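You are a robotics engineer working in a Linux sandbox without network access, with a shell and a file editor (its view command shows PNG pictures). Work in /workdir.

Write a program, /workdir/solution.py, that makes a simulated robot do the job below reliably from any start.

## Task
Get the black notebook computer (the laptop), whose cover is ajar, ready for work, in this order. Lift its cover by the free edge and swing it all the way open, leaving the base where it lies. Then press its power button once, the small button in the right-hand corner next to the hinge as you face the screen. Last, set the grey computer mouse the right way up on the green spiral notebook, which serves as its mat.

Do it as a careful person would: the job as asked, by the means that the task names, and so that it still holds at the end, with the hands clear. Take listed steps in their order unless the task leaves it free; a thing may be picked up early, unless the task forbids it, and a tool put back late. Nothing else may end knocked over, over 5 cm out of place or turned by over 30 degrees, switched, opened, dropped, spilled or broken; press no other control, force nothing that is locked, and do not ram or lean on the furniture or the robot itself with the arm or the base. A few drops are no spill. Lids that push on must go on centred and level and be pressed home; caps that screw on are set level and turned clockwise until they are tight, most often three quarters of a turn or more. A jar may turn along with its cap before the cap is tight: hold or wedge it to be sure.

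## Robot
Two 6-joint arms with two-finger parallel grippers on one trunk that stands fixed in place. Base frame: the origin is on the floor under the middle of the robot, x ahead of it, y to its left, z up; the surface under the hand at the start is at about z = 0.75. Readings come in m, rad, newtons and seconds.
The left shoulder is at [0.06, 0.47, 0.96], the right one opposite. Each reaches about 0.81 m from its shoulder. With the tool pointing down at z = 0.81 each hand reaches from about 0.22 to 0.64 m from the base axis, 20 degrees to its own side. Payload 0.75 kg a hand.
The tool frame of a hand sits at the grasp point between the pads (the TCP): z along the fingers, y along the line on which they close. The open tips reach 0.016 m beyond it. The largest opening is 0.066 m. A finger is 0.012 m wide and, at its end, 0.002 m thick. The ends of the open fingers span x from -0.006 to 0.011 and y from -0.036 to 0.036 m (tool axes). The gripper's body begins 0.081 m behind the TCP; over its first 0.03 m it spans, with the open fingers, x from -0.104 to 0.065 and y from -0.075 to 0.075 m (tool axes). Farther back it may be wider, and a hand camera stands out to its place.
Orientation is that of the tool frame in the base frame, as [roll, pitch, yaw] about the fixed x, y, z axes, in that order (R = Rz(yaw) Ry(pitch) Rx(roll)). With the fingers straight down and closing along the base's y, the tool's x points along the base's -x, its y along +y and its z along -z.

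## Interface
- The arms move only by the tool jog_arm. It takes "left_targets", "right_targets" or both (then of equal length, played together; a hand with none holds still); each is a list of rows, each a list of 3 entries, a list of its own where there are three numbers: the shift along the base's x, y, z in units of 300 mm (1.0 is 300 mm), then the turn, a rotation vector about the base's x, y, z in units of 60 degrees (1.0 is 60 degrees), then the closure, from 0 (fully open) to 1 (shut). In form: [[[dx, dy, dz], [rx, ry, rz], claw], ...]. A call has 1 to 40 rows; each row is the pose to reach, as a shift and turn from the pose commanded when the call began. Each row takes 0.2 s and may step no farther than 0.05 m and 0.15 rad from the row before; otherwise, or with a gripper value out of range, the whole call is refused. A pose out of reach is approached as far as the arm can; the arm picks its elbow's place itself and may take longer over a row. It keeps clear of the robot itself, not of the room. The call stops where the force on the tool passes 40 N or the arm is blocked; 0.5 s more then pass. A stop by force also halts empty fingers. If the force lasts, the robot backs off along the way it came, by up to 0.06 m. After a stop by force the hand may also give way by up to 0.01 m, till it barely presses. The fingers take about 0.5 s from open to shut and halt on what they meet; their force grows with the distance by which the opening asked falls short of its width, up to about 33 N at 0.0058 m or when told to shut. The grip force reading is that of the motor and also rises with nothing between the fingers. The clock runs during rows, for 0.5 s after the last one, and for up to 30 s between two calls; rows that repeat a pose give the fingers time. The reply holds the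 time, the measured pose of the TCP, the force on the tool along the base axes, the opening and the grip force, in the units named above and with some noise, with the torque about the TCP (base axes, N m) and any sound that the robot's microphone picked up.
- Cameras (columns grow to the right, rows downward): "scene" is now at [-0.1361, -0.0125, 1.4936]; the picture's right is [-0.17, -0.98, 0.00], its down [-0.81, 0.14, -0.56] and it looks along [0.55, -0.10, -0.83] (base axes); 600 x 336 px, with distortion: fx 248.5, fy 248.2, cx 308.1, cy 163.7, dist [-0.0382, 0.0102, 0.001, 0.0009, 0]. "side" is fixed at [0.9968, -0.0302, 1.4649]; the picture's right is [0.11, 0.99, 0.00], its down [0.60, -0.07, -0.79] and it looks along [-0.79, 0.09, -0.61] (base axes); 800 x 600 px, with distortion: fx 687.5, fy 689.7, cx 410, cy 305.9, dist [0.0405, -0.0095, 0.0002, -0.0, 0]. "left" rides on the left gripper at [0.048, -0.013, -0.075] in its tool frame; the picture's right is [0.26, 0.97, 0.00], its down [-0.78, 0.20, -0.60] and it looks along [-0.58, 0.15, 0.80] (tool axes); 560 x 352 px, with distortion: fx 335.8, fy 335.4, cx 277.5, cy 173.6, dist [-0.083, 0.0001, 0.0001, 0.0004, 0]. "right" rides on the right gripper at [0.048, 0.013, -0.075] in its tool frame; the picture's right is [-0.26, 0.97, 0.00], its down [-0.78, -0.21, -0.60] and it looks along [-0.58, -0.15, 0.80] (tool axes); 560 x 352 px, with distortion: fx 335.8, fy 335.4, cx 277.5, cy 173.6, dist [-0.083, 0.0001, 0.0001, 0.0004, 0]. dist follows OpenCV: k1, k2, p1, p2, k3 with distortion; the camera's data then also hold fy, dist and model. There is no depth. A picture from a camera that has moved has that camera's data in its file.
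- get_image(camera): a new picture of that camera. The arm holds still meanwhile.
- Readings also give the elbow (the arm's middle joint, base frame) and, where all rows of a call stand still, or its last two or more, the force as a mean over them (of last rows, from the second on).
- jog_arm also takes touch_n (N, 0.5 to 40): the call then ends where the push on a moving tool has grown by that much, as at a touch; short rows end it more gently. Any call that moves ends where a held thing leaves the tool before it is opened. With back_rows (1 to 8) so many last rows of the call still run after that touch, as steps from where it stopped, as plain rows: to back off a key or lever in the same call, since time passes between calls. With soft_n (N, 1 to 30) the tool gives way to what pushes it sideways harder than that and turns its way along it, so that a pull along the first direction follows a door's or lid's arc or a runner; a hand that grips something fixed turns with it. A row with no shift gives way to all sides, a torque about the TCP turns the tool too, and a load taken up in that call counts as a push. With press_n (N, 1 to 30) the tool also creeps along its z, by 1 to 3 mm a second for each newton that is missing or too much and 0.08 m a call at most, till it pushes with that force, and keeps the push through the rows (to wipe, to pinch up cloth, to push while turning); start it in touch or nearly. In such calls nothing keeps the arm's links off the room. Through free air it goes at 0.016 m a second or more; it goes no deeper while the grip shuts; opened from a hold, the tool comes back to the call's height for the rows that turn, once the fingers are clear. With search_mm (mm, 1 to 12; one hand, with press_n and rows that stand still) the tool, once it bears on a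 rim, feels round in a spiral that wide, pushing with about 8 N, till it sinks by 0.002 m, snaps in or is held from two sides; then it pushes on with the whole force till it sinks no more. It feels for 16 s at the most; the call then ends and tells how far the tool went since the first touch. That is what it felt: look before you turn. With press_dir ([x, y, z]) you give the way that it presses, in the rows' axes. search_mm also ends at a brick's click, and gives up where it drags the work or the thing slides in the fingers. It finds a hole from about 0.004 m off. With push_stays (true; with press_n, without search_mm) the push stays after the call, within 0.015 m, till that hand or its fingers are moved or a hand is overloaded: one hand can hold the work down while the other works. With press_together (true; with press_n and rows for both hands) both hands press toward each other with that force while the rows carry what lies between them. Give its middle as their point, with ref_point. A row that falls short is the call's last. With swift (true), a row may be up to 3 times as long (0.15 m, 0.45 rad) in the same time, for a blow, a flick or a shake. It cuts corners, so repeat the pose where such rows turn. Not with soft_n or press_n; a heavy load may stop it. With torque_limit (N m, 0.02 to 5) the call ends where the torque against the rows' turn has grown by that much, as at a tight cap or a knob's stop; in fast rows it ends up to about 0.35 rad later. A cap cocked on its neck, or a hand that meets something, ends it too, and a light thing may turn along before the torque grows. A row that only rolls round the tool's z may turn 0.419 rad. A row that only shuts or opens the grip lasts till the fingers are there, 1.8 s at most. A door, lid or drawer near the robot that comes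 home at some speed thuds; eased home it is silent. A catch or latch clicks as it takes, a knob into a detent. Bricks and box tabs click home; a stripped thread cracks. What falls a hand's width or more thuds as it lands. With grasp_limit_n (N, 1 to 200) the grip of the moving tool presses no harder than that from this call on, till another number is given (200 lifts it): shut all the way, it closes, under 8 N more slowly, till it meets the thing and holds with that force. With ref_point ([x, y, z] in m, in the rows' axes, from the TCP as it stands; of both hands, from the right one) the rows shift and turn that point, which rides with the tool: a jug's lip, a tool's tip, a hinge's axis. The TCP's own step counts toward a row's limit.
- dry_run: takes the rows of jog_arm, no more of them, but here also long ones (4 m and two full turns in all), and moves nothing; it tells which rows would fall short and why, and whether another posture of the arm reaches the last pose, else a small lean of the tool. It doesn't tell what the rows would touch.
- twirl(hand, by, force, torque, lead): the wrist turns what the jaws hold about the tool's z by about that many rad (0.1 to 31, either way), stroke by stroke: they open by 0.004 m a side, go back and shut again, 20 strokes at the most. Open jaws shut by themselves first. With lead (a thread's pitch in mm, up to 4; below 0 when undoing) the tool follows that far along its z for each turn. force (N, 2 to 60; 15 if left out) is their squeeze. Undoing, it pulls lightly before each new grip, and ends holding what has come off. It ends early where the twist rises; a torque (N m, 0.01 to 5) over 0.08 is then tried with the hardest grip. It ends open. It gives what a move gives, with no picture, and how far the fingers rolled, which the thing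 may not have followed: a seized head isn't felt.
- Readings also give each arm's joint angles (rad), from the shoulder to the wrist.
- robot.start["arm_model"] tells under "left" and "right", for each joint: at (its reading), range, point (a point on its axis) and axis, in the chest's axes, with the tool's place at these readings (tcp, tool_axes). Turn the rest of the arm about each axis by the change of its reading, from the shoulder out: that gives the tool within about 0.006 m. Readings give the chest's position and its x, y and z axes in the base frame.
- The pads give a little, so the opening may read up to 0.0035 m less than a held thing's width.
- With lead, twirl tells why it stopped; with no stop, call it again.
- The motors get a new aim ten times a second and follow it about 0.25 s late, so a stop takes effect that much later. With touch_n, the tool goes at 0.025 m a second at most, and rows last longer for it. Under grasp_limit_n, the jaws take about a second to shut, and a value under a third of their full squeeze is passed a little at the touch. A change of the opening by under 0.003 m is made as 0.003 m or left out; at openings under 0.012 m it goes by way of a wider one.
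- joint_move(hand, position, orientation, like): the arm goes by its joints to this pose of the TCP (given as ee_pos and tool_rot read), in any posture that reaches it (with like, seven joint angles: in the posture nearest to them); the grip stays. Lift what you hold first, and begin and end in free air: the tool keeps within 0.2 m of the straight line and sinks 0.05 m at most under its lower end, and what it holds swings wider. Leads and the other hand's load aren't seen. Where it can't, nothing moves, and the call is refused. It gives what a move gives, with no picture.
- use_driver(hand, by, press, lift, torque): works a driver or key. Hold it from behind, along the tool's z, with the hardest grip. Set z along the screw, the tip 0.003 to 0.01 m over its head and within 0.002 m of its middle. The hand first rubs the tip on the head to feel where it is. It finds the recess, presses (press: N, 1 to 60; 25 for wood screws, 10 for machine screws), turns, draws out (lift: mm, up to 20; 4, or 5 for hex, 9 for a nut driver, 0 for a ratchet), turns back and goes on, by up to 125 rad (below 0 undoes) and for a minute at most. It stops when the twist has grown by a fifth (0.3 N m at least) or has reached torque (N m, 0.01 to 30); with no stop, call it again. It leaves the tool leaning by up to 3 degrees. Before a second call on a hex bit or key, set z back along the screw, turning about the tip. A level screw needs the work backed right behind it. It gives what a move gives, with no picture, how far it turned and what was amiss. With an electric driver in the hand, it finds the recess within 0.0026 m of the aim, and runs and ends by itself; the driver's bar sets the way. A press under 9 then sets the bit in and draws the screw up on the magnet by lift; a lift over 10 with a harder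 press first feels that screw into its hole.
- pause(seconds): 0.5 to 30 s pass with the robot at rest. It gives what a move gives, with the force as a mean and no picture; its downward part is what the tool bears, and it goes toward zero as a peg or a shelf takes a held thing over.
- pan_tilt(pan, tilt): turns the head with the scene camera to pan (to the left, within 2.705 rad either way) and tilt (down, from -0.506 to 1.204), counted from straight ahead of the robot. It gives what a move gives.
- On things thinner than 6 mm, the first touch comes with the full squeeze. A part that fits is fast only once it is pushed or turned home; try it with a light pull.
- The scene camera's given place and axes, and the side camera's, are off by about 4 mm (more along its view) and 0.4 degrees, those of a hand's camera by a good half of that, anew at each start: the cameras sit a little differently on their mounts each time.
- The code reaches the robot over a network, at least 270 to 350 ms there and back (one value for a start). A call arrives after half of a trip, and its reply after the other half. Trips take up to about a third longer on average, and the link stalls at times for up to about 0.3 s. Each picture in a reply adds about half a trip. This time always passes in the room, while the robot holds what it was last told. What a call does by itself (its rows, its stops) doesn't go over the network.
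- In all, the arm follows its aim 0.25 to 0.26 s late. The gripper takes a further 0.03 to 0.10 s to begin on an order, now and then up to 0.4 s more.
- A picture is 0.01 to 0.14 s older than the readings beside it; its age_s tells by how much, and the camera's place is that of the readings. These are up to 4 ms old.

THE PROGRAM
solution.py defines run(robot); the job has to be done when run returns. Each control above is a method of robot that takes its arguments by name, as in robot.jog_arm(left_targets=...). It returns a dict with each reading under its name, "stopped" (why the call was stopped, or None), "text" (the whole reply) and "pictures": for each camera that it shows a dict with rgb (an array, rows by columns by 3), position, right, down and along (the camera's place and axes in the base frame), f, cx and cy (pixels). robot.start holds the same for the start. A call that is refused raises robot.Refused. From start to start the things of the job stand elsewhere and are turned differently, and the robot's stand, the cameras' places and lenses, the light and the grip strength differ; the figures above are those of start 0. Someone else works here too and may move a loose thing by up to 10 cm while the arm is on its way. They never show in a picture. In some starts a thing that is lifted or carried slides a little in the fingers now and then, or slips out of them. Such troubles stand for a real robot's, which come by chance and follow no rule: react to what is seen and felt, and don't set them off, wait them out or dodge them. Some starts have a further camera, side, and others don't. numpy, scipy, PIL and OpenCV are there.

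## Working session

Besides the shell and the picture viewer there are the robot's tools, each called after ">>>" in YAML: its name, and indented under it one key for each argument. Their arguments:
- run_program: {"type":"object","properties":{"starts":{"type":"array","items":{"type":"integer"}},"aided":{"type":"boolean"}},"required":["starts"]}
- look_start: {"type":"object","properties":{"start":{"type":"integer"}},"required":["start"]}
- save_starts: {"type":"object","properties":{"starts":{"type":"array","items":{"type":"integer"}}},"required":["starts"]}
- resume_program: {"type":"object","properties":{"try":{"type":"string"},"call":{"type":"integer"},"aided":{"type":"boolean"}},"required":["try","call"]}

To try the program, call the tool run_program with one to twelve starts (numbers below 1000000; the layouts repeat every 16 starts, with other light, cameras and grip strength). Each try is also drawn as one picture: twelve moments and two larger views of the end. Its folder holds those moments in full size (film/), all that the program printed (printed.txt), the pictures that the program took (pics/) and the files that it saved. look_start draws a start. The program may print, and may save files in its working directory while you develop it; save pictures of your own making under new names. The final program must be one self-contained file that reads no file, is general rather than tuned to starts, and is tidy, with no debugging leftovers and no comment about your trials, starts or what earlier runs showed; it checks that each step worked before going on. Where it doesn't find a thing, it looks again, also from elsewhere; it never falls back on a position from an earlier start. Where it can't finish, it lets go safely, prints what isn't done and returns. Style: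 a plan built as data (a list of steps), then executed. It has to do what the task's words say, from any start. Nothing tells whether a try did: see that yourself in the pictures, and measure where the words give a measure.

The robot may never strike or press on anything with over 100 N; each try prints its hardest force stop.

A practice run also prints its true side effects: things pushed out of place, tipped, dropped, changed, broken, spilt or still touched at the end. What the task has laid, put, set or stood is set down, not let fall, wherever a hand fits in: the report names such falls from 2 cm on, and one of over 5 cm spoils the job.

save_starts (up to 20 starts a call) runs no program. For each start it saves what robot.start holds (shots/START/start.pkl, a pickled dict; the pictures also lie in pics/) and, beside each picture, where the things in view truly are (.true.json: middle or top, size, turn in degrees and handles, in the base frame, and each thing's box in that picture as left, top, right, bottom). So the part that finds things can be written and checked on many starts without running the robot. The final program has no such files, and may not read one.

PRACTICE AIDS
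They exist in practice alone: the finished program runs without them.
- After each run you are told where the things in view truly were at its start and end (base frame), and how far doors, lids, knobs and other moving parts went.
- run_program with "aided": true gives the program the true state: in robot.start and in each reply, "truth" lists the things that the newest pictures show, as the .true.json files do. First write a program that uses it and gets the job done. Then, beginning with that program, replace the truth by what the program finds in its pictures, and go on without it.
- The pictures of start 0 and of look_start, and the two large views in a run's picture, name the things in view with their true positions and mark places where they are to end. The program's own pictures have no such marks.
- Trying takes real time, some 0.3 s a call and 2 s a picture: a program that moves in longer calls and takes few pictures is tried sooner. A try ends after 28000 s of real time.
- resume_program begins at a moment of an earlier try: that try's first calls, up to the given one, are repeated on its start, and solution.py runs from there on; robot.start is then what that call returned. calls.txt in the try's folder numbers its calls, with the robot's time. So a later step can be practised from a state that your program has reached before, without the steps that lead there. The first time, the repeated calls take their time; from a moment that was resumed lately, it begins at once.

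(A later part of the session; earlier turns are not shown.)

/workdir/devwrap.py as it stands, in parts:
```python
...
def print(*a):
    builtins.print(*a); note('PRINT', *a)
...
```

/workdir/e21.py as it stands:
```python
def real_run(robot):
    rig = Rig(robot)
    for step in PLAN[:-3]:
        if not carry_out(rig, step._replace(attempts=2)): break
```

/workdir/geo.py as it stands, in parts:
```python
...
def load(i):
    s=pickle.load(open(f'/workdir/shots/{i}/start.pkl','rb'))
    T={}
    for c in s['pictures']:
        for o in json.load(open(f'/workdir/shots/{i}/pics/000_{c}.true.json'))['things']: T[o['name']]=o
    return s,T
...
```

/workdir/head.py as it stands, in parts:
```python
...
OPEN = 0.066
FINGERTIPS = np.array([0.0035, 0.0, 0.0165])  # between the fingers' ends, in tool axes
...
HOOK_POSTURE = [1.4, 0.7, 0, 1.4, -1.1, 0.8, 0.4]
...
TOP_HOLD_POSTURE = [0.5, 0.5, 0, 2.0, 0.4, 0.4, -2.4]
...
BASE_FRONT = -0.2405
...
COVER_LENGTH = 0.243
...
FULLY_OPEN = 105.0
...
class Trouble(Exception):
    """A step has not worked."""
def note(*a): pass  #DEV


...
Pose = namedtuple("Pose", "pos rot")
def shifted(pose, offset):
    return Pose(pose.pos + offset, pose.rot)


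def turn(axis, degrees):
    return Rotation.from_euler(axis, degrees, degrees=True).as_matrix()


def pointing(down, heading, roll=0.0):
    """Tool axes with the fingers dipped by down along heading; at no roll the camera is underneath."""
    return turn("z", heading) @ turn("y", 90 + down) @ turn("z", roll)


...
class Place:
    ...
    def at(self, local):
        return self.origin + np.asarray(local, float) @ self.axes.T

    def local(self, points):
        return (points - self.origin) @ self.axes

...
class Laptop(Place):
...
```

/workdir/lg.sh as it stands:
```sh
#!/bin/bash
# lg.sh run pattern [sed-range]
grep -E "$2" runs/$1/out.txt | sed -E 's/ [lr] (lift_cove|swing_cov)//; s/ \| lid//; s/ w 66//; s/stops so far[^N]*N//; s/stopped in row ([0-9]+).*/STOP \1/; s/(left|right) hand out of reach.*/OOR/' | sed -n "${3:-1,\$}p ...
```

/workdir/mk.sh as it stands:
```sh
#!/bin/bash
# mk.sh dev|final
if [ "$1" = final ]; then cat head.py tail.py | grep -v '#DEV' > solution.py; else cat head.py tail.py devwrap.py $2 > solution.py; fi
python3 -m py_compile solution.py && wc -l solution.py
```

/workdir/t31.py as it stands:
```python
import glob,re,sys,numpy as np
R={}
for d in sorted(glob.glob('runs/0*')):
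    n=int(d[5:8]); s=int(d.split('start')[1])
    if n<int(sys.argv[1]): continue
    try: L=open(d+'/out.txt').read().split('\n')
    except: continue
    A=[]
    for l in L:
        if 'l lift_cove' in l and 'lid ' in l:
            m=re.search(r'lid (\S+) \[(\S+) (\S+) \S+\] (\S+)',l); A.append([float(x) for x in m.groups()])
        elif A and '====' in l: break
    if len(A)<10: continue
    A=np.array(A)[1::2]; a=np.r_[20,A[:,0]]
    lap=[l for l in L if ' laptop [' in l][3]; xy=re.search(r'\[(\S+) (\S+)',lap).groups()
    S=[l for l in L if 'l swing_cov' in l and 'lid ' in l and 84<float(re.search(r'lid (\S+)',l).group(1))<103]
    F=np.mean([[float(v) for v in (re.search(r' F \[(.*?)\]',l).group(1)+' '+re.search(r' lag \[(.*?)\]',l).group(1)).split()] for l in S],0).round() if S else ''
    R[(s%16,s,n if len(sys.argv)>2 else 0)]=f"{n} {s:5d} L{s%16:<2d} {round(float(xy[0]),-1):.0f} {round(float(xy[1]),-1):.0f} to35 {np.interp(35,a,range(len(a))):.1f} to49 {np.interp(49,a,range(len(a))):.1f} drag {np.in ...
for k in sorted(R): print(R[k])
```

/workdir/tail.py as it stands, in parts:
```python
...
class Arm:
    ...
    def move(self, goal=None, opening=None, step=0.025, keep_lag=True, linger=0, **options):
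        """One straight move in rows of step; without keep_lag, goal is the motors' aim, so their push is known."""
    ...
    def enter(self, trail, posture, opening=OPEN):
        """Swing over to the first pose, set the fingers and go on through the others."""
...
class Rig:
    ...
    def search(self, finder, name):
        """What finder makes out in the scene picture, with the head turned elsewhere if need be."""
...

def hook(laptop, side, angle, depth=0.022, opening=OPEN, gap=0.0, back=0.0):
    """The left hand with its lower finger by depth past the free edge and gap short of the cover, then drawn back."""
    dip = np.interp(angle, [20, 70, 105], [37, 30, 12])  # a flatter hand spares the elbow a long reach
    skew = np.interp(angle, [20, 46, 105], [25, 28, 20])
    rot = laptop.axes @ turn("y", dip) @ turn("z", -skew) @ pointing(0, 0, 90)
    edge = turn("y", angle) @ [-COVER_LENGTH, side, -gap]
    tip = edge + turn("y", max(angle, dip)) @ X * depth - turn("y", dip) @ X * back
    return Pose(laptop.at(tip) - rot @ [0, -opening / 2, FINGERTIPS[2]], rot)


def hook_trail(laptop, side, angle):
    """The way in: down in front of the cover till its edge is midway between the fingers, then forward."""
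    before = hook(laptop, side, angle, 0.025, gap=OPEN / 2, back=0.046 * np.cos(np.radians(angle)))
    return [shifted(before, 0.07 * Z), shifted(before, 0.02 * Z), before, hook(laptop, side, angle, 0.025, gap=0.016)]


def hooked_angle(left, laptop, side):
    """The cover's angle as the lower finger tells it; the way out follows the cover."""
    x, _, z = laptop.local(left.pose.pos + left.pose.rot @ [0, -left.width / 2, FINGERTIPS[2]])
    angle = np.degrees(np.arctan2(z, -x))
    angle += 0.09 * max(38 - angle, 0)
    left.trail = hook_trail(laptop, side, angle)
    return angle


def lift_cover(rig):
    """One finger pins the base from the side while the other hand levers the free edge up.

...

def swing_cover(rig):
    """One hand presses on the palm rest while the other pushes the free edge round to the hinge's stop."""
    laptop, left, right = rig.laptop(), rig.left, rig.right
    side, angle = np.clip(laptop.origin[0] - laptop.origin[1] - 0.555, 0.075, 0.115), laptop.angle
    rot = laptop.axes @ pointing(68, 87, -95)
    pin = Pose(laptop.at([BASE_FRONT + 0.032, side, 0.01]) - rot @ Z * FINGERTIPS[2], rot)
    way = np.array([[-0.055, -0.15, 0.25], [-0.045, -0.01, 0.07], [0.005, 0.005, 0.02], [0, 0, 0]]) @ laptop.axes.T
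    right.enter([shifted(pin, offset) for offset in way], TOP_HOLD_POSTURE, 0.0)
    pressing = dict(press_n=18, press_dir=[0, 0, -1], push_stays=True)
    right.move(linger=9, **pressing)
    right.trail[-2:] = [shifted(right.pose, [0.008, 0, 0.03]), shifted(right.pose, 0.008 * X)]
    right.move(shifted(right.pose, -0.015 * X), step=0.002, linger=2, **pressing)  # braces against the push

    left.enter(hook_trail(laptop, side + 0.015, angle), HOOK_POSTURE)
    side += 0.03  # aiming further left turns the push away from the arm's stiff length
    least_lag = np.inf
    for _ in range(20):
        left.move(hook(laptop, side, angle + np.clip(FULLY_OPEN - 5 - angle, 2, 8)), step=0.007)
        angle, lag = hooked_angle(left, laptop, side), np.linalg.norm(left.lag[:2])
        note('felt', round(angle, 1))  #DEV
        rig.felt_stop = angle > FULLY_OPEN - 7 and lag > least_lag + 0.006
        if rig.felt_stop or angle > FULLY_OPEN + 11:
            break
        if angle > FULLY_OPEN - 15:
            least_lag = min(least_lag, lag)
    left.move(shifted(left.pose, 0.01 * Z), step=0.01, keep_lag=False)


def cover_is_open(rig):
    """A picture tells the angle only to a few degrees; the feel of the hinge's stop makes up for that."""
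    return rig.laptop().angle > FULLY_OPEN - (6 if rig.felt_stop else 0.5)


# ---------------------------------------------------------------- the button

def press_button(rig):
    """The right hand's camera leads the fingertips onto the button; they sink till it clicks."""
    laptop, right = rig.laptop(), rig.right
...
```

```bash
cd /workdir && cat > t35.py <<'E'
# depth of the lower fingertip past the true free edge, per stroke of the swing (or lift)
from head import *
import pickle,sys,re,glob
who='l '+(sys.argv[2] if len(sys.argv)>2 else 'swing_cov')
for d in [d for n in sys.argv[1].split(',') for d in sorted(glob.glob(f'runs/{n}_*'))]:
    L=pickle.load(open(d+'/log.pkl','rb')); O=open(d+'/out.txt').read().split('\n'); out=[]
    for k,l in enumerate(O):
        if who in l or (' l enter' in l and who in O[k+1]):
            r=L[int(l.split()[0])][1]; rot=Rotation.from_euler('xyz',r['left_tool_rot']).as_matrix()
            g=lambda p:np.array(re.search(p+r' \[(.*?)\]',l).group(1).split(),float)
            tip=g(r'^\d+ l \S+')/1000+rot@[0,-r['left_grip_width']/2,.0165]
            m=re.search(r'lid (\S+) \[(\S+) (\S+) \S+\] (\S+)',l); a,dx,dy,yaw=map(float,m.groups())
            p0=[o for o in L[0][1]['truth'] if o['name']=='laptop lid'][0]['pivot']
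            q=Laptop(p0[0]+dx/1000,p0[1]+dy/1000,yaw,a).local(tip)@turn('y',a)
            out.append((a,1000*(q[0]+COVER_LENGTH),1000*q[1],*g('lag'),np.linalg.norm(g(' F')),dx))
    print(d[5:]); o=np.round(out).astype(int).T
    for n,r in zip(('ang','dep','sid','lx','ly','lz','F','dx'),o):
        if n in (sys.argv[3] if len(sys.argv)>3 else 'ang dep lz F').split(): print(f'  {n:3s}',' '.join(f'{v:3d}' for v in r))
E
python3 t35.py 037,039,040,041 swing_cov "ang dep lz"
```

```text
037_start1001
  ang  53  55  61  70  78  86  96 102 104 105 105
  dep  32  31  29  19  18  18  13  21  20  20  22
  lz    9  28  37  31  26  21  12  11  10   6  12
037_start2002
  ang  55  56  62  71  78  87  96 100 102 104 105 105 105
  dep  30  28  26  18  19   5  19  21  23  20  23  26  28
  lz    9  27  36  34  32  16  12  10   9   7   5   5  12
037_start2004
  ang  52  52  52  52  52  52  43  43  43
  dep  29  31  29  33  30  35   9  11  14
  lz   10  36  11  38  11  40  11  24  53
037_start2012
  ang  53  55  62  70  78  87  96 104 105 105 105
  dep  36  32  28  22  21  12  16  18  20  20  21
  lz   10  27  31  29  28  17  11   8   6   3  12
037_start2013
  ang  54  58  64  72  80  89  98 103 105 105 105
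  dep  35  32  30  24  21  13  20  20  20  20  22
  lz    9  24  29  27  23  13  11   9   8   6  12
037_start2014
  ang  53  54  59  67  74  84  92 100 102 105 105 105
  dep  26  28  26  18  18  13  12  17  21  21  20  21
  lz    7  26  35  33  32  23  14   9   8   7   2  11
039_start2004
  ang  50  50  56  64  72  80  91  99 101 104 105 105
  dep  30  26  24  18  16  17   6  20  24  23  23  24
  lz   10  31  41  39  37  33  16  12  11  10   8   5
039_start2020
  ang  50  50  55  64  72  80  80  82
  dep  32  32  29  18  18  18  35  36
  lz    9  33  46  42  40  36  14  31
040_start2002
  ang  54  57  64  73  82  90  98 102 104 105 105 105 105
  dep  29  29  29  23   5  18  18  18  18  19  19  20  23
  lz    8  23  31  32  16  13  10   7   4   0  -6 -12  12
040_start2004
  ang  51  53  54  54  57  63  71  81  89  98 102 104 105 105
  dep  28  28  29  30  29  29  23  10  12  20  19  20  20  22
  lz    9  29  52  10  27  38  39  26  15  11   8   5   1  12
040_start2013
  ang  53  58  64  72  80  89  98 103 105 105 105
  dep  34  33  31  23  17  19  21  21  21  20  20
  lz    8  23  30  26  18  12  10  10  10  10  10
040_start2020
  ang  51  52  52  53
  dep  31  38  29  36
  lz   10  41  10  39
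041_start125
  ang  50  50  52  58  59  59  59  64  72  75
  dep  22  35  34  33  32  28  37  34  22  18
  lz    9  40  64  81 105   8  35  51  51  53
041_start2002
  ang  50  51  55  62  72  73  73  74  72  76  82
  dep  29  39  38  34   6 -16  13   9  31  30  19
  lz    8  38  59  71  53  10 -10 -38   8  20  19
041_start2004
  ang  48  48  53  60  70  76  76  78  69  72  80  88  96 101 102 103
  dep  29  34  33  29  12 -14  -2  -3  32  30  22  13  18  18  18  21
  lz    8  37  55  63  52  12 -17 -52  10  24  24  15  10   5   0  13
041_start2020
  ang  48  48  53  61  72  80  88  96 101 102 102
  dep  31  36  34  26   3   9  18  18  19  19  22
  lz    9  35  50  53  32  19  15  12   9   5  13
```

```bash
cd /workdir && python3 t35.py 040,041 lift_cove "ang dep" | cut -c1-125
```

```text
040_start2002
  ang  20  20  24  24  28  28  33  33  37  37  42  42  46  46  50  50  54  54
  dep  25  34  24  31  25  30  25  31  25  31  27  30  25  29  24  27  22  28
040_start2004
  ang  20  20  22  22  24  24  27  27  30  30  33  33  37  37  40  40  42  42  45  45  47  47  50  50  52  52
  dep  25  35  23  34  23  33  23  34  27  34  26  30  25  34  28  30  27  31  27  30  24  25  22  17  16  27
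040_start2013
  ang  20  20  23  23  27  27  32  32  36  36  41  41  45  45  49  49  53  53
  dep  19  38  28  39  26  40  28  40  29  40  27  39  31  39  30  36  30  40
040_start2020
  ang  20  20  21  21  24  24  27  27  30  30  33  33  36  36  39  39  41  41  43  43  44  44  47  47  48  48  50  50  50  50
  dep  26  40  30  38  27  37  29  38  31  39  33  39  33  39  31  37  33  34  28  30  27  32  26  23  19  18  16  25  32  29
041_start125
  ang  20  20  23  23  25  25  28  28  31  31  34  34  37  37  40  40  43  43  45  45  48  48  50  50
  dep  20  38  28  39  27  40  30  40  29  40  30  42  32  42  28  40  31  41  29  41  28  39  28  37
041_start2002
  ang  20  20  24  24  28  28  33  33  38  38  42  42  47  47  51  51
  dep  27  37  27  36  28  36  28  36  28  37  26  37  26  37  24  31
041_start2004
  ang  20  20  22  22  24  24  27  27  30  30  33  33  37  37  40  40  43  43  46  46  48  48
  dep  25  35  22  36  25  33  25  35  28  35  27  34  27  36  29  35  28  34  25  34  24  36
041_start2020
  ang  20  20  21  21  24  24  26  26  29  29  32  32  35  35  38  38  40  40  42  42  44  44  46  46  48  48
  dep  26  40  31  38  30  39  30  41  31  39  34  41  33  40  31  39  32  37  29  39  31  39  27  35  23  33
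```

```bash
cd /workdir && python3 - <<'E'
s=open('tail.py').read()
def rep(a,b):
    global s
    assert s.count(a)==1,a
    s=s.replace(a,b)
rep('depth=0.022, opening=OPEN','depth=0.027, opening=OPEN')
rep('''    dip = np.interp(angle, [20, 70, 105], [37, 30, 12])  # a flatter hand spares the elbow a long reach
    skew = np.interp(angle, [20, 46, 105], [25, 28, 20])
''','''    dip = np.interp(angle, [42, 54, 62, 105], [37, 45, 45, 14])  # steep enough to slide, then flat for the long reach
    skew = np.interp(angle, [20, 46, 105], [25, 27, 22])
''')
rep('''    left.trail = hook_trail(laptop, side, angle)
    return angle
''','''    left.trail = hook_trail(laptop, side, angle)
    if np.hypot(x, z) > COVER_LENGTH + 0.005:
        del left.trail[1:]
        raise Trouble("the finger slipped off the cover")
    return angle
''')
a=s.index('def swing_cover'); b=s.index('def cover_is_open')
s=s[:a]+'''def swing_cover(rig):
    """One hand presses on the palm rest while the other pushes the free edge round to the hinge's stop."""
    laptop, right = rig.laptop(), rig.right
    side = np.clip(laptop.origin[0] - laptop.origin[1] - 0.535, 0.075, 0.125)
    rot = laptop.axes @ pointing(68, 87, -95)
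    pin = Pose(laptop.at([BASE_FRONT + 0.032, side, 0.01]) - rot @ Z * FINGERTIPS[2], rot)
    way = np.array([[-0.055, -0.15, 0.25], [-0.045, -0.01, 0.07], [0.005, 0.005, 0.02], [0, 0, 0]]) @ laptop.axes.T
    right.enter([shifted(pin, offset) for offset in way], TOP_HOLD_POSTURE, 0.0)
    pressing = dict(press_n=18, press_dir=[0, 0, -1], push_stays=True)
    right.move(linger=9, **pressing)
    right.trail[-2:] = [shifted(right.pose, 0.03 * Z)]
    right.move(shifted(right.pose, -0.016 * X), step=0.002, linger=2, **pressing)  # braces against the other hand
    try:
        push_to_stop(rig, laptop, side + 0.015)
    finally:
        right.move(shifted(right.pose, 0.008 * X))


def push_to_stop(rig, laptop, side):
    """Push the cover on in strokes; at the hinge's stop the hand falls behind its aim."""
    left, angle, least_lag = rig.left, laptop.angle, np.inf
    left.enter(hook_trail(laptop, side, angle), HOOK_POSTURE)
    for _ in range(20):
        goal = hook(laptop, side, angle + np.clip(FULLY_OPEN - 5 - angle, 2, 8))
        most_lift = np.interp(angle, [55, 85], [0.042, 0.012])  # with more, the finger would spring over the edge
        left.move(shifted(goal, min(most_lift - left.lag[2], 0) * Z), step=0.007)
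        angle, lag = hooked_angle(left, laptop, side), np.linalg.norm(left.lag[:2])
        note('felt', round(angle, 1))  #DEV
        rig.felt_stop = angle > FULLY_OPEN - 7 and lag > least_lag + 0.006
        if rig.felt_stop or angle > FULLY_OPEN + 11:
            break
        if angle > FULLY_OPEN - 12:
            least_lag = min(least_lag, lag)
    left.move(shifted(left.pose, 0.01 * Z), step=0.01, keep_lag=False)


'''+s[b:]
open('tail.py','w').write(s)
E
./mk.sh dev e21.py
```

```text
1081 solution.py
```

>>> run_program:
  starts: [2004,2020,2002,125]
  aided: true

```text
start 2004: the program ran to its end; ended at 204 s after 119 calls; force stops 0; side effects: none; picture: runs/042_start2004/film.png
truly, at the start (base frame, m): laptop lid middle [0.432, -0.13, 0.813], turned to 20.0 degrees (shut 0.0, open 105.0); computer mouse middle [0.332, 0.226, 0.769], turned 171.0 degrees; notebook middle [0.495, 0.17, 0.756], turned -90.0 degrees; laptop middle [0.425, -0.13, 0.76], turned 90.0 degrees
truly, at the end (base frame, m): laptop lid middle [0.576, -0.136, 0.888], turned to 102.4 degrees (shut 0.0, open 105.0); computer mouse middle [0.332, 0.226, 0.769], turned 171.0 degrees; notebook middle [0.495, 0.17, 0.756], turned -90.0 degrees; Menu key middle [0.578, 0.466, 0.772], slid to -0.0 (shut 0.0, open 0.004); right Ctrl key middle [0.577, 0.443, 0.772], slid to -0.0 (shut 0.0, open 0.004); Fn key middle [0.579, 0.489, 0.772], slid to -0.0 (shut 0.0, open 0.004); Left key middle [0.577, 0.417, 0.772], slid to -0.0 (shut 0.0, open 0.004); right Alt key middle [0.579, 0.513, 0.772], slid to -0.0 (shut 0.0, open 0.004); Down key middle [0.576, 0.398, 0.772], slid to -0.0 (shut 0.0, open 0.004); Right key middle [0.576, 0.38, 0.772],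 slid to -0.0 (shut 0.0, open 0.004); right Shift key middle [0.597, 0.456, 0.772], slid to -0.0 (shut 0.0, open 0.004); slash key middle [0.597, 0.491, 0.772], slid to -0.0 (shut 0.0, open 0.004); number pad 0 key middle [0.575, 0.347, 0.772], slid to -0.0 (shut 0.0, open 0.004); Space key middle [0.581, 0.583, 0.772], slid to -0.0 (shut 0.0, open 0.004); Up key middle [0.595, 0.398, 0.772], slid to -0.0 (shut 0.0, open 0.004); number pad dot key middle [0.574, 0.319, 0.772], slid to -0.0 (shut 0.0, open 0.004)
truly, parts that move: laptop lid turns from 0 (shut) to 105 (open) degrees: 20 at the start, 19.8 to 102.4 on the way, 102.4 at the end; Menu key slides from 0 (shut) to 4 (open) mm: -0 at the start, -0 to -0 on the way, -0 at the end; right Ctrl key slides from 0 (shut) to 4 (open) mm: -0 at the start, -0 to -0 on the way, -0 at the end; Fn key slides from 0 (shut) to 4 (open) mm: -0 at the start, -0 to -0 on the way, -0 at the end; Left key slides from 0 (shut) to 4 (open) mm: -0 at the start, -0 to -0 on the way, -0 at the end; right Alt key slides from 0 (shut) to 4 (open) mm: -0 at the start, -0 to -0 on the way, -0 at the end; Down key slides from 0 (shut) to 4 (open) mm: -0 at the start, -0 to -0 on the way, -0 at the end; Right key slides from 0 (shut) to 4 (open) mm: -0 at the start, -0 to -0 on the way, -0 at the end

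start 2020: the program ran to its end; ended at 211 s after 126 calls; force stops 0; side effects: none; picture: runs/042_start2020/film.png
truly, at the start (base frame, m): laptop lid middle [0.432, -0.13, 0.813], turned to 20.0 degrees (shut 0.0, open 105.0); computer mouse middle [0.332, 0.226, 0.769], turned 171.0 degrees; notebook middle [0.495, 0.17, 0.756], turned -90.0 degrees; laptop middle [0.425, -0.13, 0.76], turned 90.0 degrees
truly, at the end (base frame, m): laptop lid middle [0.583, -0.141, 0.887], turned to 103.9 degrees (shut 0.0, open 105.0); computer mouse middle [0.332, 0.226, 0.769], turned 171.0 degrees; notebook middle [0.495, 0.17, 0.756], turned -90.0 degrees; Menu key middle [0.578, 0.466, 0.772], slid to -0.0 (shut 0.0, open 0.004); right Ctrl key middle [0.577, 0.443, 0.772], slid to -0.0 (shut 0.0, open 0.004); Fn key middle [0.579, 0.489, 0.772], slid to -0.0 (shut 0.0, open 0.004); Left key middle [0.577, 0.417, 0.772], slid to -0.0 (shut 0.0, open 0.004); right Alt key middle [0.579, 0.513, 0.772], slid to -0.0 (shut 0.0, open 0.004); Down key middle [0.576, 0.398, 0.772], slid to -0.0 (shut 0.0, open 0.004); Right key middle [0.576, 0.38, 0.772], slid to -0.0 (shut 0.0, open 0.004); right Shift key middle [0.597, 0.456, 0.772], slid to -0.0 (shut 0.0, open 0.004); slash key middle [0.597, 0.491, 0.772], slid to -0.0 (shut 0.0, open 0.004); dot key middle [0.598, 0.51, 0.772], slid to -0.0 (shut 0.0, open 0.004); number pad 0 key middle [0.575, 0.347, 0.772], slid to -0.0 (shut 0.0, open 0.004); Space key middle [0.581, 0.583, 0.772], slid to -0.0 (shut 0.0, open 0.004); Up key middle [0.595, 0.398, 0.772], slid to -0.0 (shut 0.0, open 0.004)
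truly, parts that move: laptop lid turns from 0 (shut) to 105 (open) degrees: 20 at the start, 19.8 to 103.9 on the way, 103.9 at the end; Menu key slides from 0 (shut) to 4 (open) mm: -0 at the start, -0 to -0 on the way, -0 at the end; right Ctrl key slides from 0 (shut) to 4 (open) mm: -0 at the start, -0 to -0 on the way, -0 at the end; Fn key slides from 0 (shut) to 4 (open) mm: -0 at the start, -0 to -0 on the way, -0 at the end; Left key slides from 0 (shut) to 4 (open) mm: -0 at the start, -0 to -0 on the way, -0 at the end; right Alt key slides from 0 (shut) to 4 (open) mm: -0 at the start, -0 to -0 on the way, -0 at the end; Down key slides from 0 (shut) to 4 (open) mm: -0 at the start, -0 to -0 on the way, -0 at the end; Right key slides from 0 (shut) to 4 (open) mm: -0 at the start, -0 to -0 on the way, -0 at the end

start 2002: the program ran to its end; ended at 205 s after 116 calls; force stops 0; side effects: none; picture: runs/042_start2002/film.png
truly, at the start (base frame, m): laptop lid middle [0.382, -0.03, 0.813], turned to 20.0 degrees (shut 0.0, open 105.0); computer mouse middle [0.282, 0.36, 0.769], turned 9.0 degrees; notebook middle [0.445, 0.27, 0.756], turned -90.0 degrees; laptop middle [0.375, -0.03, 0.76], turned 90.0 degrees
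truly, at the end (base frame, m): laptop lid middle [0.528, -0.033, 0.887], turned to 105.0 degrees (shut 0.0, open 105.0); laptop power button middle [0.473, -0.191, 0.766], slid to -0.0 (shut 0.0, open 0.002); computer mouse middle [0.282, 0.36, 0.769], turned 9.0 degrees; notebook middle [0.445, 0.27, 0.756], turned -90.0 degrees; bottle cap middle [0.59, -0.69, 0.966], turned -90.0 degrees; Right key middle [0.526, 0.48, 0.772], slid to -0.0 (shut 0.0, open 0.004); number pad 0 key middle [0.525, 0.447, 0.772], slid to -0.0 (shut 0.0, open 0.004); Down key middle [0.526, 0.498, 0.772], slid to -0.0 (shut 0.0, open 0.004); number pad dot key middle [0.524, 0.419, 0.772], slid to -0.0 (shut 0.0, open 0.004); Left key middle [0.527, 0.517, 0.772], slid to -0.0 (shut 0.0, open 0.004); right Ctrl key middle [0.528, 0.543, 0.772], slid to -0.0 (shut 0.0, open 0.004); number pad Enter key middle [0.533, 0.4, 0.772], slid to -0.0 (shut 0.0, open 0.004); number pad 1 key middle [0.544, 0.456, 0.772], slid to -0.0 (shut 0.0, open 0.004); number pad 2 key middle [0.543, 0.437, 0.772], slid to -0.0 (shut 0.0, open 0.004); Up key middle [0.545, 0.498, 0.772], slid to -0.0 (shut 0.0, open 0.004); Menu key middle [0.528, 0.566, 0.772], slid to -0.0 (shut 0.0, open 0.004)
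truly, parts that move: laptop lid turns from 0 (shut) to 105 (open) degrees: 20 at the start, 19.8 to 105 on the way, 105 at the end; Right key slides from 0 (shut) to 4 (open) mm: -0 at the start, -0 to -0 on the way, -0 at the end; number pad 0 key slides from 0 (shut) to 4 (open) mm: -0 at the start, -0 to -0 on the way, -0 at the end; Down key slides from 0 (shut) to 4 (open) mm: -0 at the start, -0 to -0 on the way, -0 at the end; number pad dot key slides from 0 (shut) to 4 (open) mm: -0 at the start, -0 to -0 on the way, -0 at the end; Left key slides from 0 (shut) to 4 (open) mm: -0 at the start, -0 to -0 on the way, -0 at the end; right Ctrl key slides from 0 (shut) to 4 (open) mm: -0 at the start, -0 to -0 on the way, -0 at the end; number pad Enter key slides from 0 (shut) to 4 (open) mm: -0 at the start, -0 to -0 on the way, -0 at the end

start 125: the program ran to its end; ended at 272 s after 150 calls; force stops 0; side effects: none; picture: runs/042_start125/film.png
truly, at the start (base frame, m): laptop lid middle [0.332, -0.13, 0.813], turned to 20.0 degrees (shut 0.0, open 105.0); computer mouse middle [0.245, 0.15, 0.769], turned 0.0 degrees; notebook middle [0.41, 0.169, 0.756], turned 98.0 degrees; laptop middle [0.325, -0.13, 0.76], turned 90.0 degrees
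truly, at the end (base frame, m): laptop lid middle [0.472, -0.127, 0.887], turned to 103.6 degrees (shut 0.0, open 105.0); laptop power button middle [0.42, -0.285, 0.766], slid to -0.0 (shut 0.0, open 0.002); computer mouse middle [0.245, 0.15, 0.769], turned 0.0 degrees; notebook middle [0.41, 0.169, 0.756], turned 98.0 degrees; Menu key middle [0.478, 0.466, 0.772], slid to -0.0 (shut 0.0, open 0.004); right Ctrl key middle [0.477, 0.443, 0.772], slid to -0.0 (shut 0.0, open 0.004); Fn key middle [0.479, 0.49, 0.772], slid to -0.0 (shut 0.0, open 0.004); Left key middle [0.477, 0.417, 0.772], slid to -0.0 (shut 0.0, open 0.004); right Alt key middle [0.479, 0.513, 0.772], slid to -0.0 (shut 0.0, open 0.004); Down key middle [0.476, 0.398, 0.772], slid to -0.0 (shut 0.0, open 0.004); Right key middle [0.476, 0.38, 0.772], slid to -0.0 (shut 0.0, open 0.004); right Shift key middle [0.496, 0.456, 0.772], slid to -0.0 (shut 0.0, open 0.004); slash key middle [0.497, 0.491, 0.772], slid to -0.0 (shut 0.0, open 0.004); dot key middle [0.498, 0.51, 0.772], slid to -0.0 (shut 0.0, open 0.004); Up key middle [0.495, 0.398, 0.772], slid to -0.0 (shut 0.0, open 0.004); comma key middle [0.498, 0.529, 0.772], slid to -0.0 (shut 0.0, open 0.004)
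truly, parts that move: laptop lid turns from 0 (shut) to 105 (open) degrees: 20 at the start, 19.8 to 103.6 on the way, 103.6 at the end; Menu key slides from 0 (shut) to 4 (open) mm: -0 at the start, -0 to -0 on the way, -0 at the end; right Ctrl key slides from 0 (shut) to 4 (open) mm: -0 at the start, -0 to -0 on the way, -0 at the end; Fn key slides from 0 (shut) to 4 (open) mm: -0 at the start, -0 to -0 on the way, -0 at the end; Left key slides from 0 (shut) to 4 (open) mm: -0 at the start, -0 to -0 on the way, -0 at the end; right Alt key slides from 0 (shut) to 4 (open) mm: -0 at the start, -0 to -0 on the way, -0 at the end; Down key slides from 0 (shut) to 4 (open) mm: -0 at the start, -0 to -0 on the way, -0 at the end; Right key slides from 0 (shut) to 4 (open) mm: -0 at the start, -0 to -0 on the way, -0 at the end
Trying to swing the cover all the way open: stopped in row 5 (right hand): the arm was blocked (hand on something outside); the commanded pose is now the measured one.
Trying to swing the cover all the way open: stopped in row 2 (right hand): the arm was blocked (hand on something outside); the commanded pose is now the measured one.
```

```bash
cd /workdir && python3 t31.py 42 | cut -c1-110; python3 t35.py 042 swing_cov "ang dep sid lx ly lz F dx"; ./lg.sh 042_start125 "swing_cov|push_to" | cut -c1-150; python3 t35.py 042 push_to_s "ang dep sid lx ly lz F dx"; grep -h felt runs/042_start2004/out.txt | tail -5 | tr '\n' ' '; for s in 2004 2020 125 2002; do grep laptop runs/042_start$s/out.txt | tail -1; done
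```

```text
42  2002 L2  490 -20 to35 3.6 to49 7.0 drag [3. 3. 3. 3.] end [49.1  3.  -2.  -0.6] 
42  2004 L4  540 -130 to35 5.4 to49 10.0 drag [3. 4. 7. 9.] end [47.4  9.  -6.  -1.7] 
42  2020 L4  530 -130 to35 6.1 to49 12.0 drag [ 1.  5. 11. 12.] end [ 46.7  12.  -10.   -2.9] 
42   125 L13 440 -140 to35 5.0 to49 10.9 drag [0. 0. 0. 1.] end [49.3  1.   0.  -0. ] 
042_start125
042_start2002
042_start2004
042_start2020
91 [237 -51 781] e [1 5 -21] 2 lag [-2 -4 22] F [-2 -10 25] w 0 49.2 [2 3 0] -0.6
92 [237 -51 780] e [16 1 -0] 2 lag [-18 -4 22] F [11 -4 26] w 0 49.1 [2 3 0] -1.1
97 l push_to_s [322 -39 972] e [-17 -6 -17] 2 lag [20 1 26] F [-19 27 -8] 50.5 [2 2 0] -1.1 R [238 -50 780] [10 -6 22]
98 l push_to_s [342 -38 986] e [-3 -5 -6] 1 lag [23 6 32] F [-18 18 -12] 56.5 [3 2 0] -1.1 R [238 -49 780] [8 -11 32]
99 l push_to_s [361 -38 1000] e [-3 -5 -4] 1 lag [26 10 36] F [2 -6 3] 63.3 [3 3 0] -1.7 R [237 -48 780] [7 -11 29] stops so far: 1 STOP 5
100 [238 -48 780] e [-8 -0 0] 1 lag [8 0 0] F [-5 -20 31] w 0 63.3 [3 3 0] -1.7 stops so far: 1
121 [236 -56 781] e [1 5 -21] 2 lag [-1 -3 21] F [-4 -12 24] w 0 63.3 [-2 3 0] 0.6 stops so far: 1
122 [236 -55 781] e [16 1 -0] 2 lag [-17 -4 21] F [9 -7 22] w 0 63.2 [-2 3 0] 0.6 stops so far: 1
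127 l push_to_s [358 -42 998] e [-19 -8 -14] 3 lag [22 5 22] F [-20 22 -3] 64.1 [-1 3 0] 0.6 R [236 -54 780] [8 -6 24] stops so far: 1
128 l push_to_s [378 -41 1007] e [-4 -7 -6] 1 lag [26 11 28] F [-20 17 -8] 70.0 [0 3 0] -0.0 R [237 -53 780] [8 -7 24] stops so far: 1
129 l push_to_s [400 -39 1018] e [-2 -5 -1] 1 lag [28 17 27] F [-20 11 -6] 77.1 [0 3 0] -0.0 R [237 -52 780] [4 -11 26] stops so far: 1
130 l push_to_s [430 -32 1027] e [4 2 11] 1 lag [24 15 14] F [-21 14 -1] 86.3 [0 3 0] -0.0 R [237 -52 780] [7 -12 26] stops so far: 1
131 l push_to_s [458 -35 1022] e [1 -2 1] 0 lag [24 18 12] F [-20 14 2] 94.3 [0 3 0] -0.0 R [237 -52 780] [7 -12 26] stops so far: 1
132 l push_to_s [472 -34 1021] e [-0 -1 0] 0 lag [25 20 11] F [-18 10 2] 98.9 [0 3 0] -0.0 R [237 -52 780] [6 -12 26] stops so far: 1
133 l push_to_s [478 -35 1020] e [-0 -2 0] 0 lag [26 22 10] F [-20 11 2] 100.7 [0 3 0] -0.0 R [237 -52 780] [6 -10 26] stops so far: 1
134 l push_to_s [483 -35 1018] e [-2 -2 1] 0 lag [27 24 9] F [-17 5 4] 102.2 [0 3 0] -0.0 R [237 -52 780] [6 -11 26] stops so far: 1
135 l push_to_s [487 -35 1017] e [-3 -2 1] 0 lag [30 26 7] F [-21 6 3] 103.4 [0 3 0] -0.0 R [237 -52 780] [6 -10 26] stops so far: 1
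136 l push_to_s [488 -34 1017] e [1 1 -10] 0 lag [-1 -1 10] F [1 -2 2] 103.6 [0 3 0] -0.0 R [237 -52 780] [2 -10 16] stops so far: 2 STOP 2
137 [243 -53 782] e [-1 -1 2] 0 lag [1 1 -2] F [-6 -10 4] w 0 103.6 [0 3 0] -0.0 stops so far: 2
042_start125
  ang  49  50  56  63  63  64  70  77  86  94  99 101 102 103 104
  dep  24  28  28  26  29  32  31  28  24  28  27  26  27  27  26
  sid  88  82  82  80  88  81  80  82  90  87  88  87  87  87  88
  lx    2  20  23  26   2  22  26  28  24  24  25  26  27  30  -1
  ly   -4   1   6  10  -3   5  11  17  15  18  20  22  24  26  -1
  lz    7  26  32  36   9  22  28  27  14  12  11  10   9   7  10
  F    10  34  28   7  15  30  27  24  25  24  21  23  18  22   3
  dx    2   2   3   3  -2  -1   0   0   0   0   0   0   0   0   0
042_start2002
  ang  49  50  58  66  74  82  90  98 100 102 104 105 105 105
  dep  28  31  30  29  24  16  25  25  25  25  26  26  26  29
  sid  93  89  90  89  87  79  90  91  91  91  92  92  91  96
  lx    3  15  13  12  12  16  18  17  18  17  18  19  21   0
  ly   -4  -1  -1  -1   2  11  13  14  15  16  17  19  22  -2
  lz    8  24  29  33  30  15  13  11   8   5   3  -1  -5  12
  F    14  32  28  28  28  22  25  24  24  22  22  30  34  18
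  dx    4   6   7   7   7   7   7   7   7   7   7   8  11  11
042_start2004
  ang  47  48  53  62  69  78  88  97 100 102 102
  dep  27  29  29  23  23  22  25  27  29  29  31
  sid 139 130 130 133 133 137 142 137 138 138 140
  lx    2  18  23  23  26  25  19  18  21  22   0
  ly   -4   2   9  13  17  19  16  19  21  24  -2
  lz    9  30  39  37  34  23  17  11  11  11  12
  F    16  37  25  31  30  29  29  26  27  28  23
  dx   10  12  12  12  12  12  12  12  12  12  12
042_start2020
  ang  46  47  52  61  69  77  86  95 100 102 104 104
  dep  29  32  30  24  24  23  25  29  29  28  28  30
  sid 145 136 135 139 139 138 147 144 145 144 144 146
  lx    2  18  22  22  24  24  20  19  20  22  23   0
  ly   -5   2   8  11  15  20  18  19  21  23  25  -1
  lz    8  30  40  38  34  25  17  13  12  12  11  13
  F    16  38  28  35  32  30  30  29  27  28  29  20
  dx   13  15  15  16  16  16  16  16  16  16  16  16
   #99 felt 78.0    #100 felt 87.6    #101 felt 96.0    #102 felt 99.3    #103 felt 101.0    #119 laptop [551.2 -138.8 -1.9 103.6] 0.418 ERR [1.2 -3.8 -0.1 1.2]
   #126 laptop [559.3 -138.7 -2.6 104.3] 0.464 ERR [4.3 1.3 -0.3 0.4]
   #150 laptop [442.8 -128.4 -0.7 104.8] 0.288 ERR [-1.2 -1.4 -0.7 1.2]
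   #116 laptop [500.9 -32.1 -0.3 105.8] 0.358 ERR [3.9 0.9 -0.3 0.8]
```

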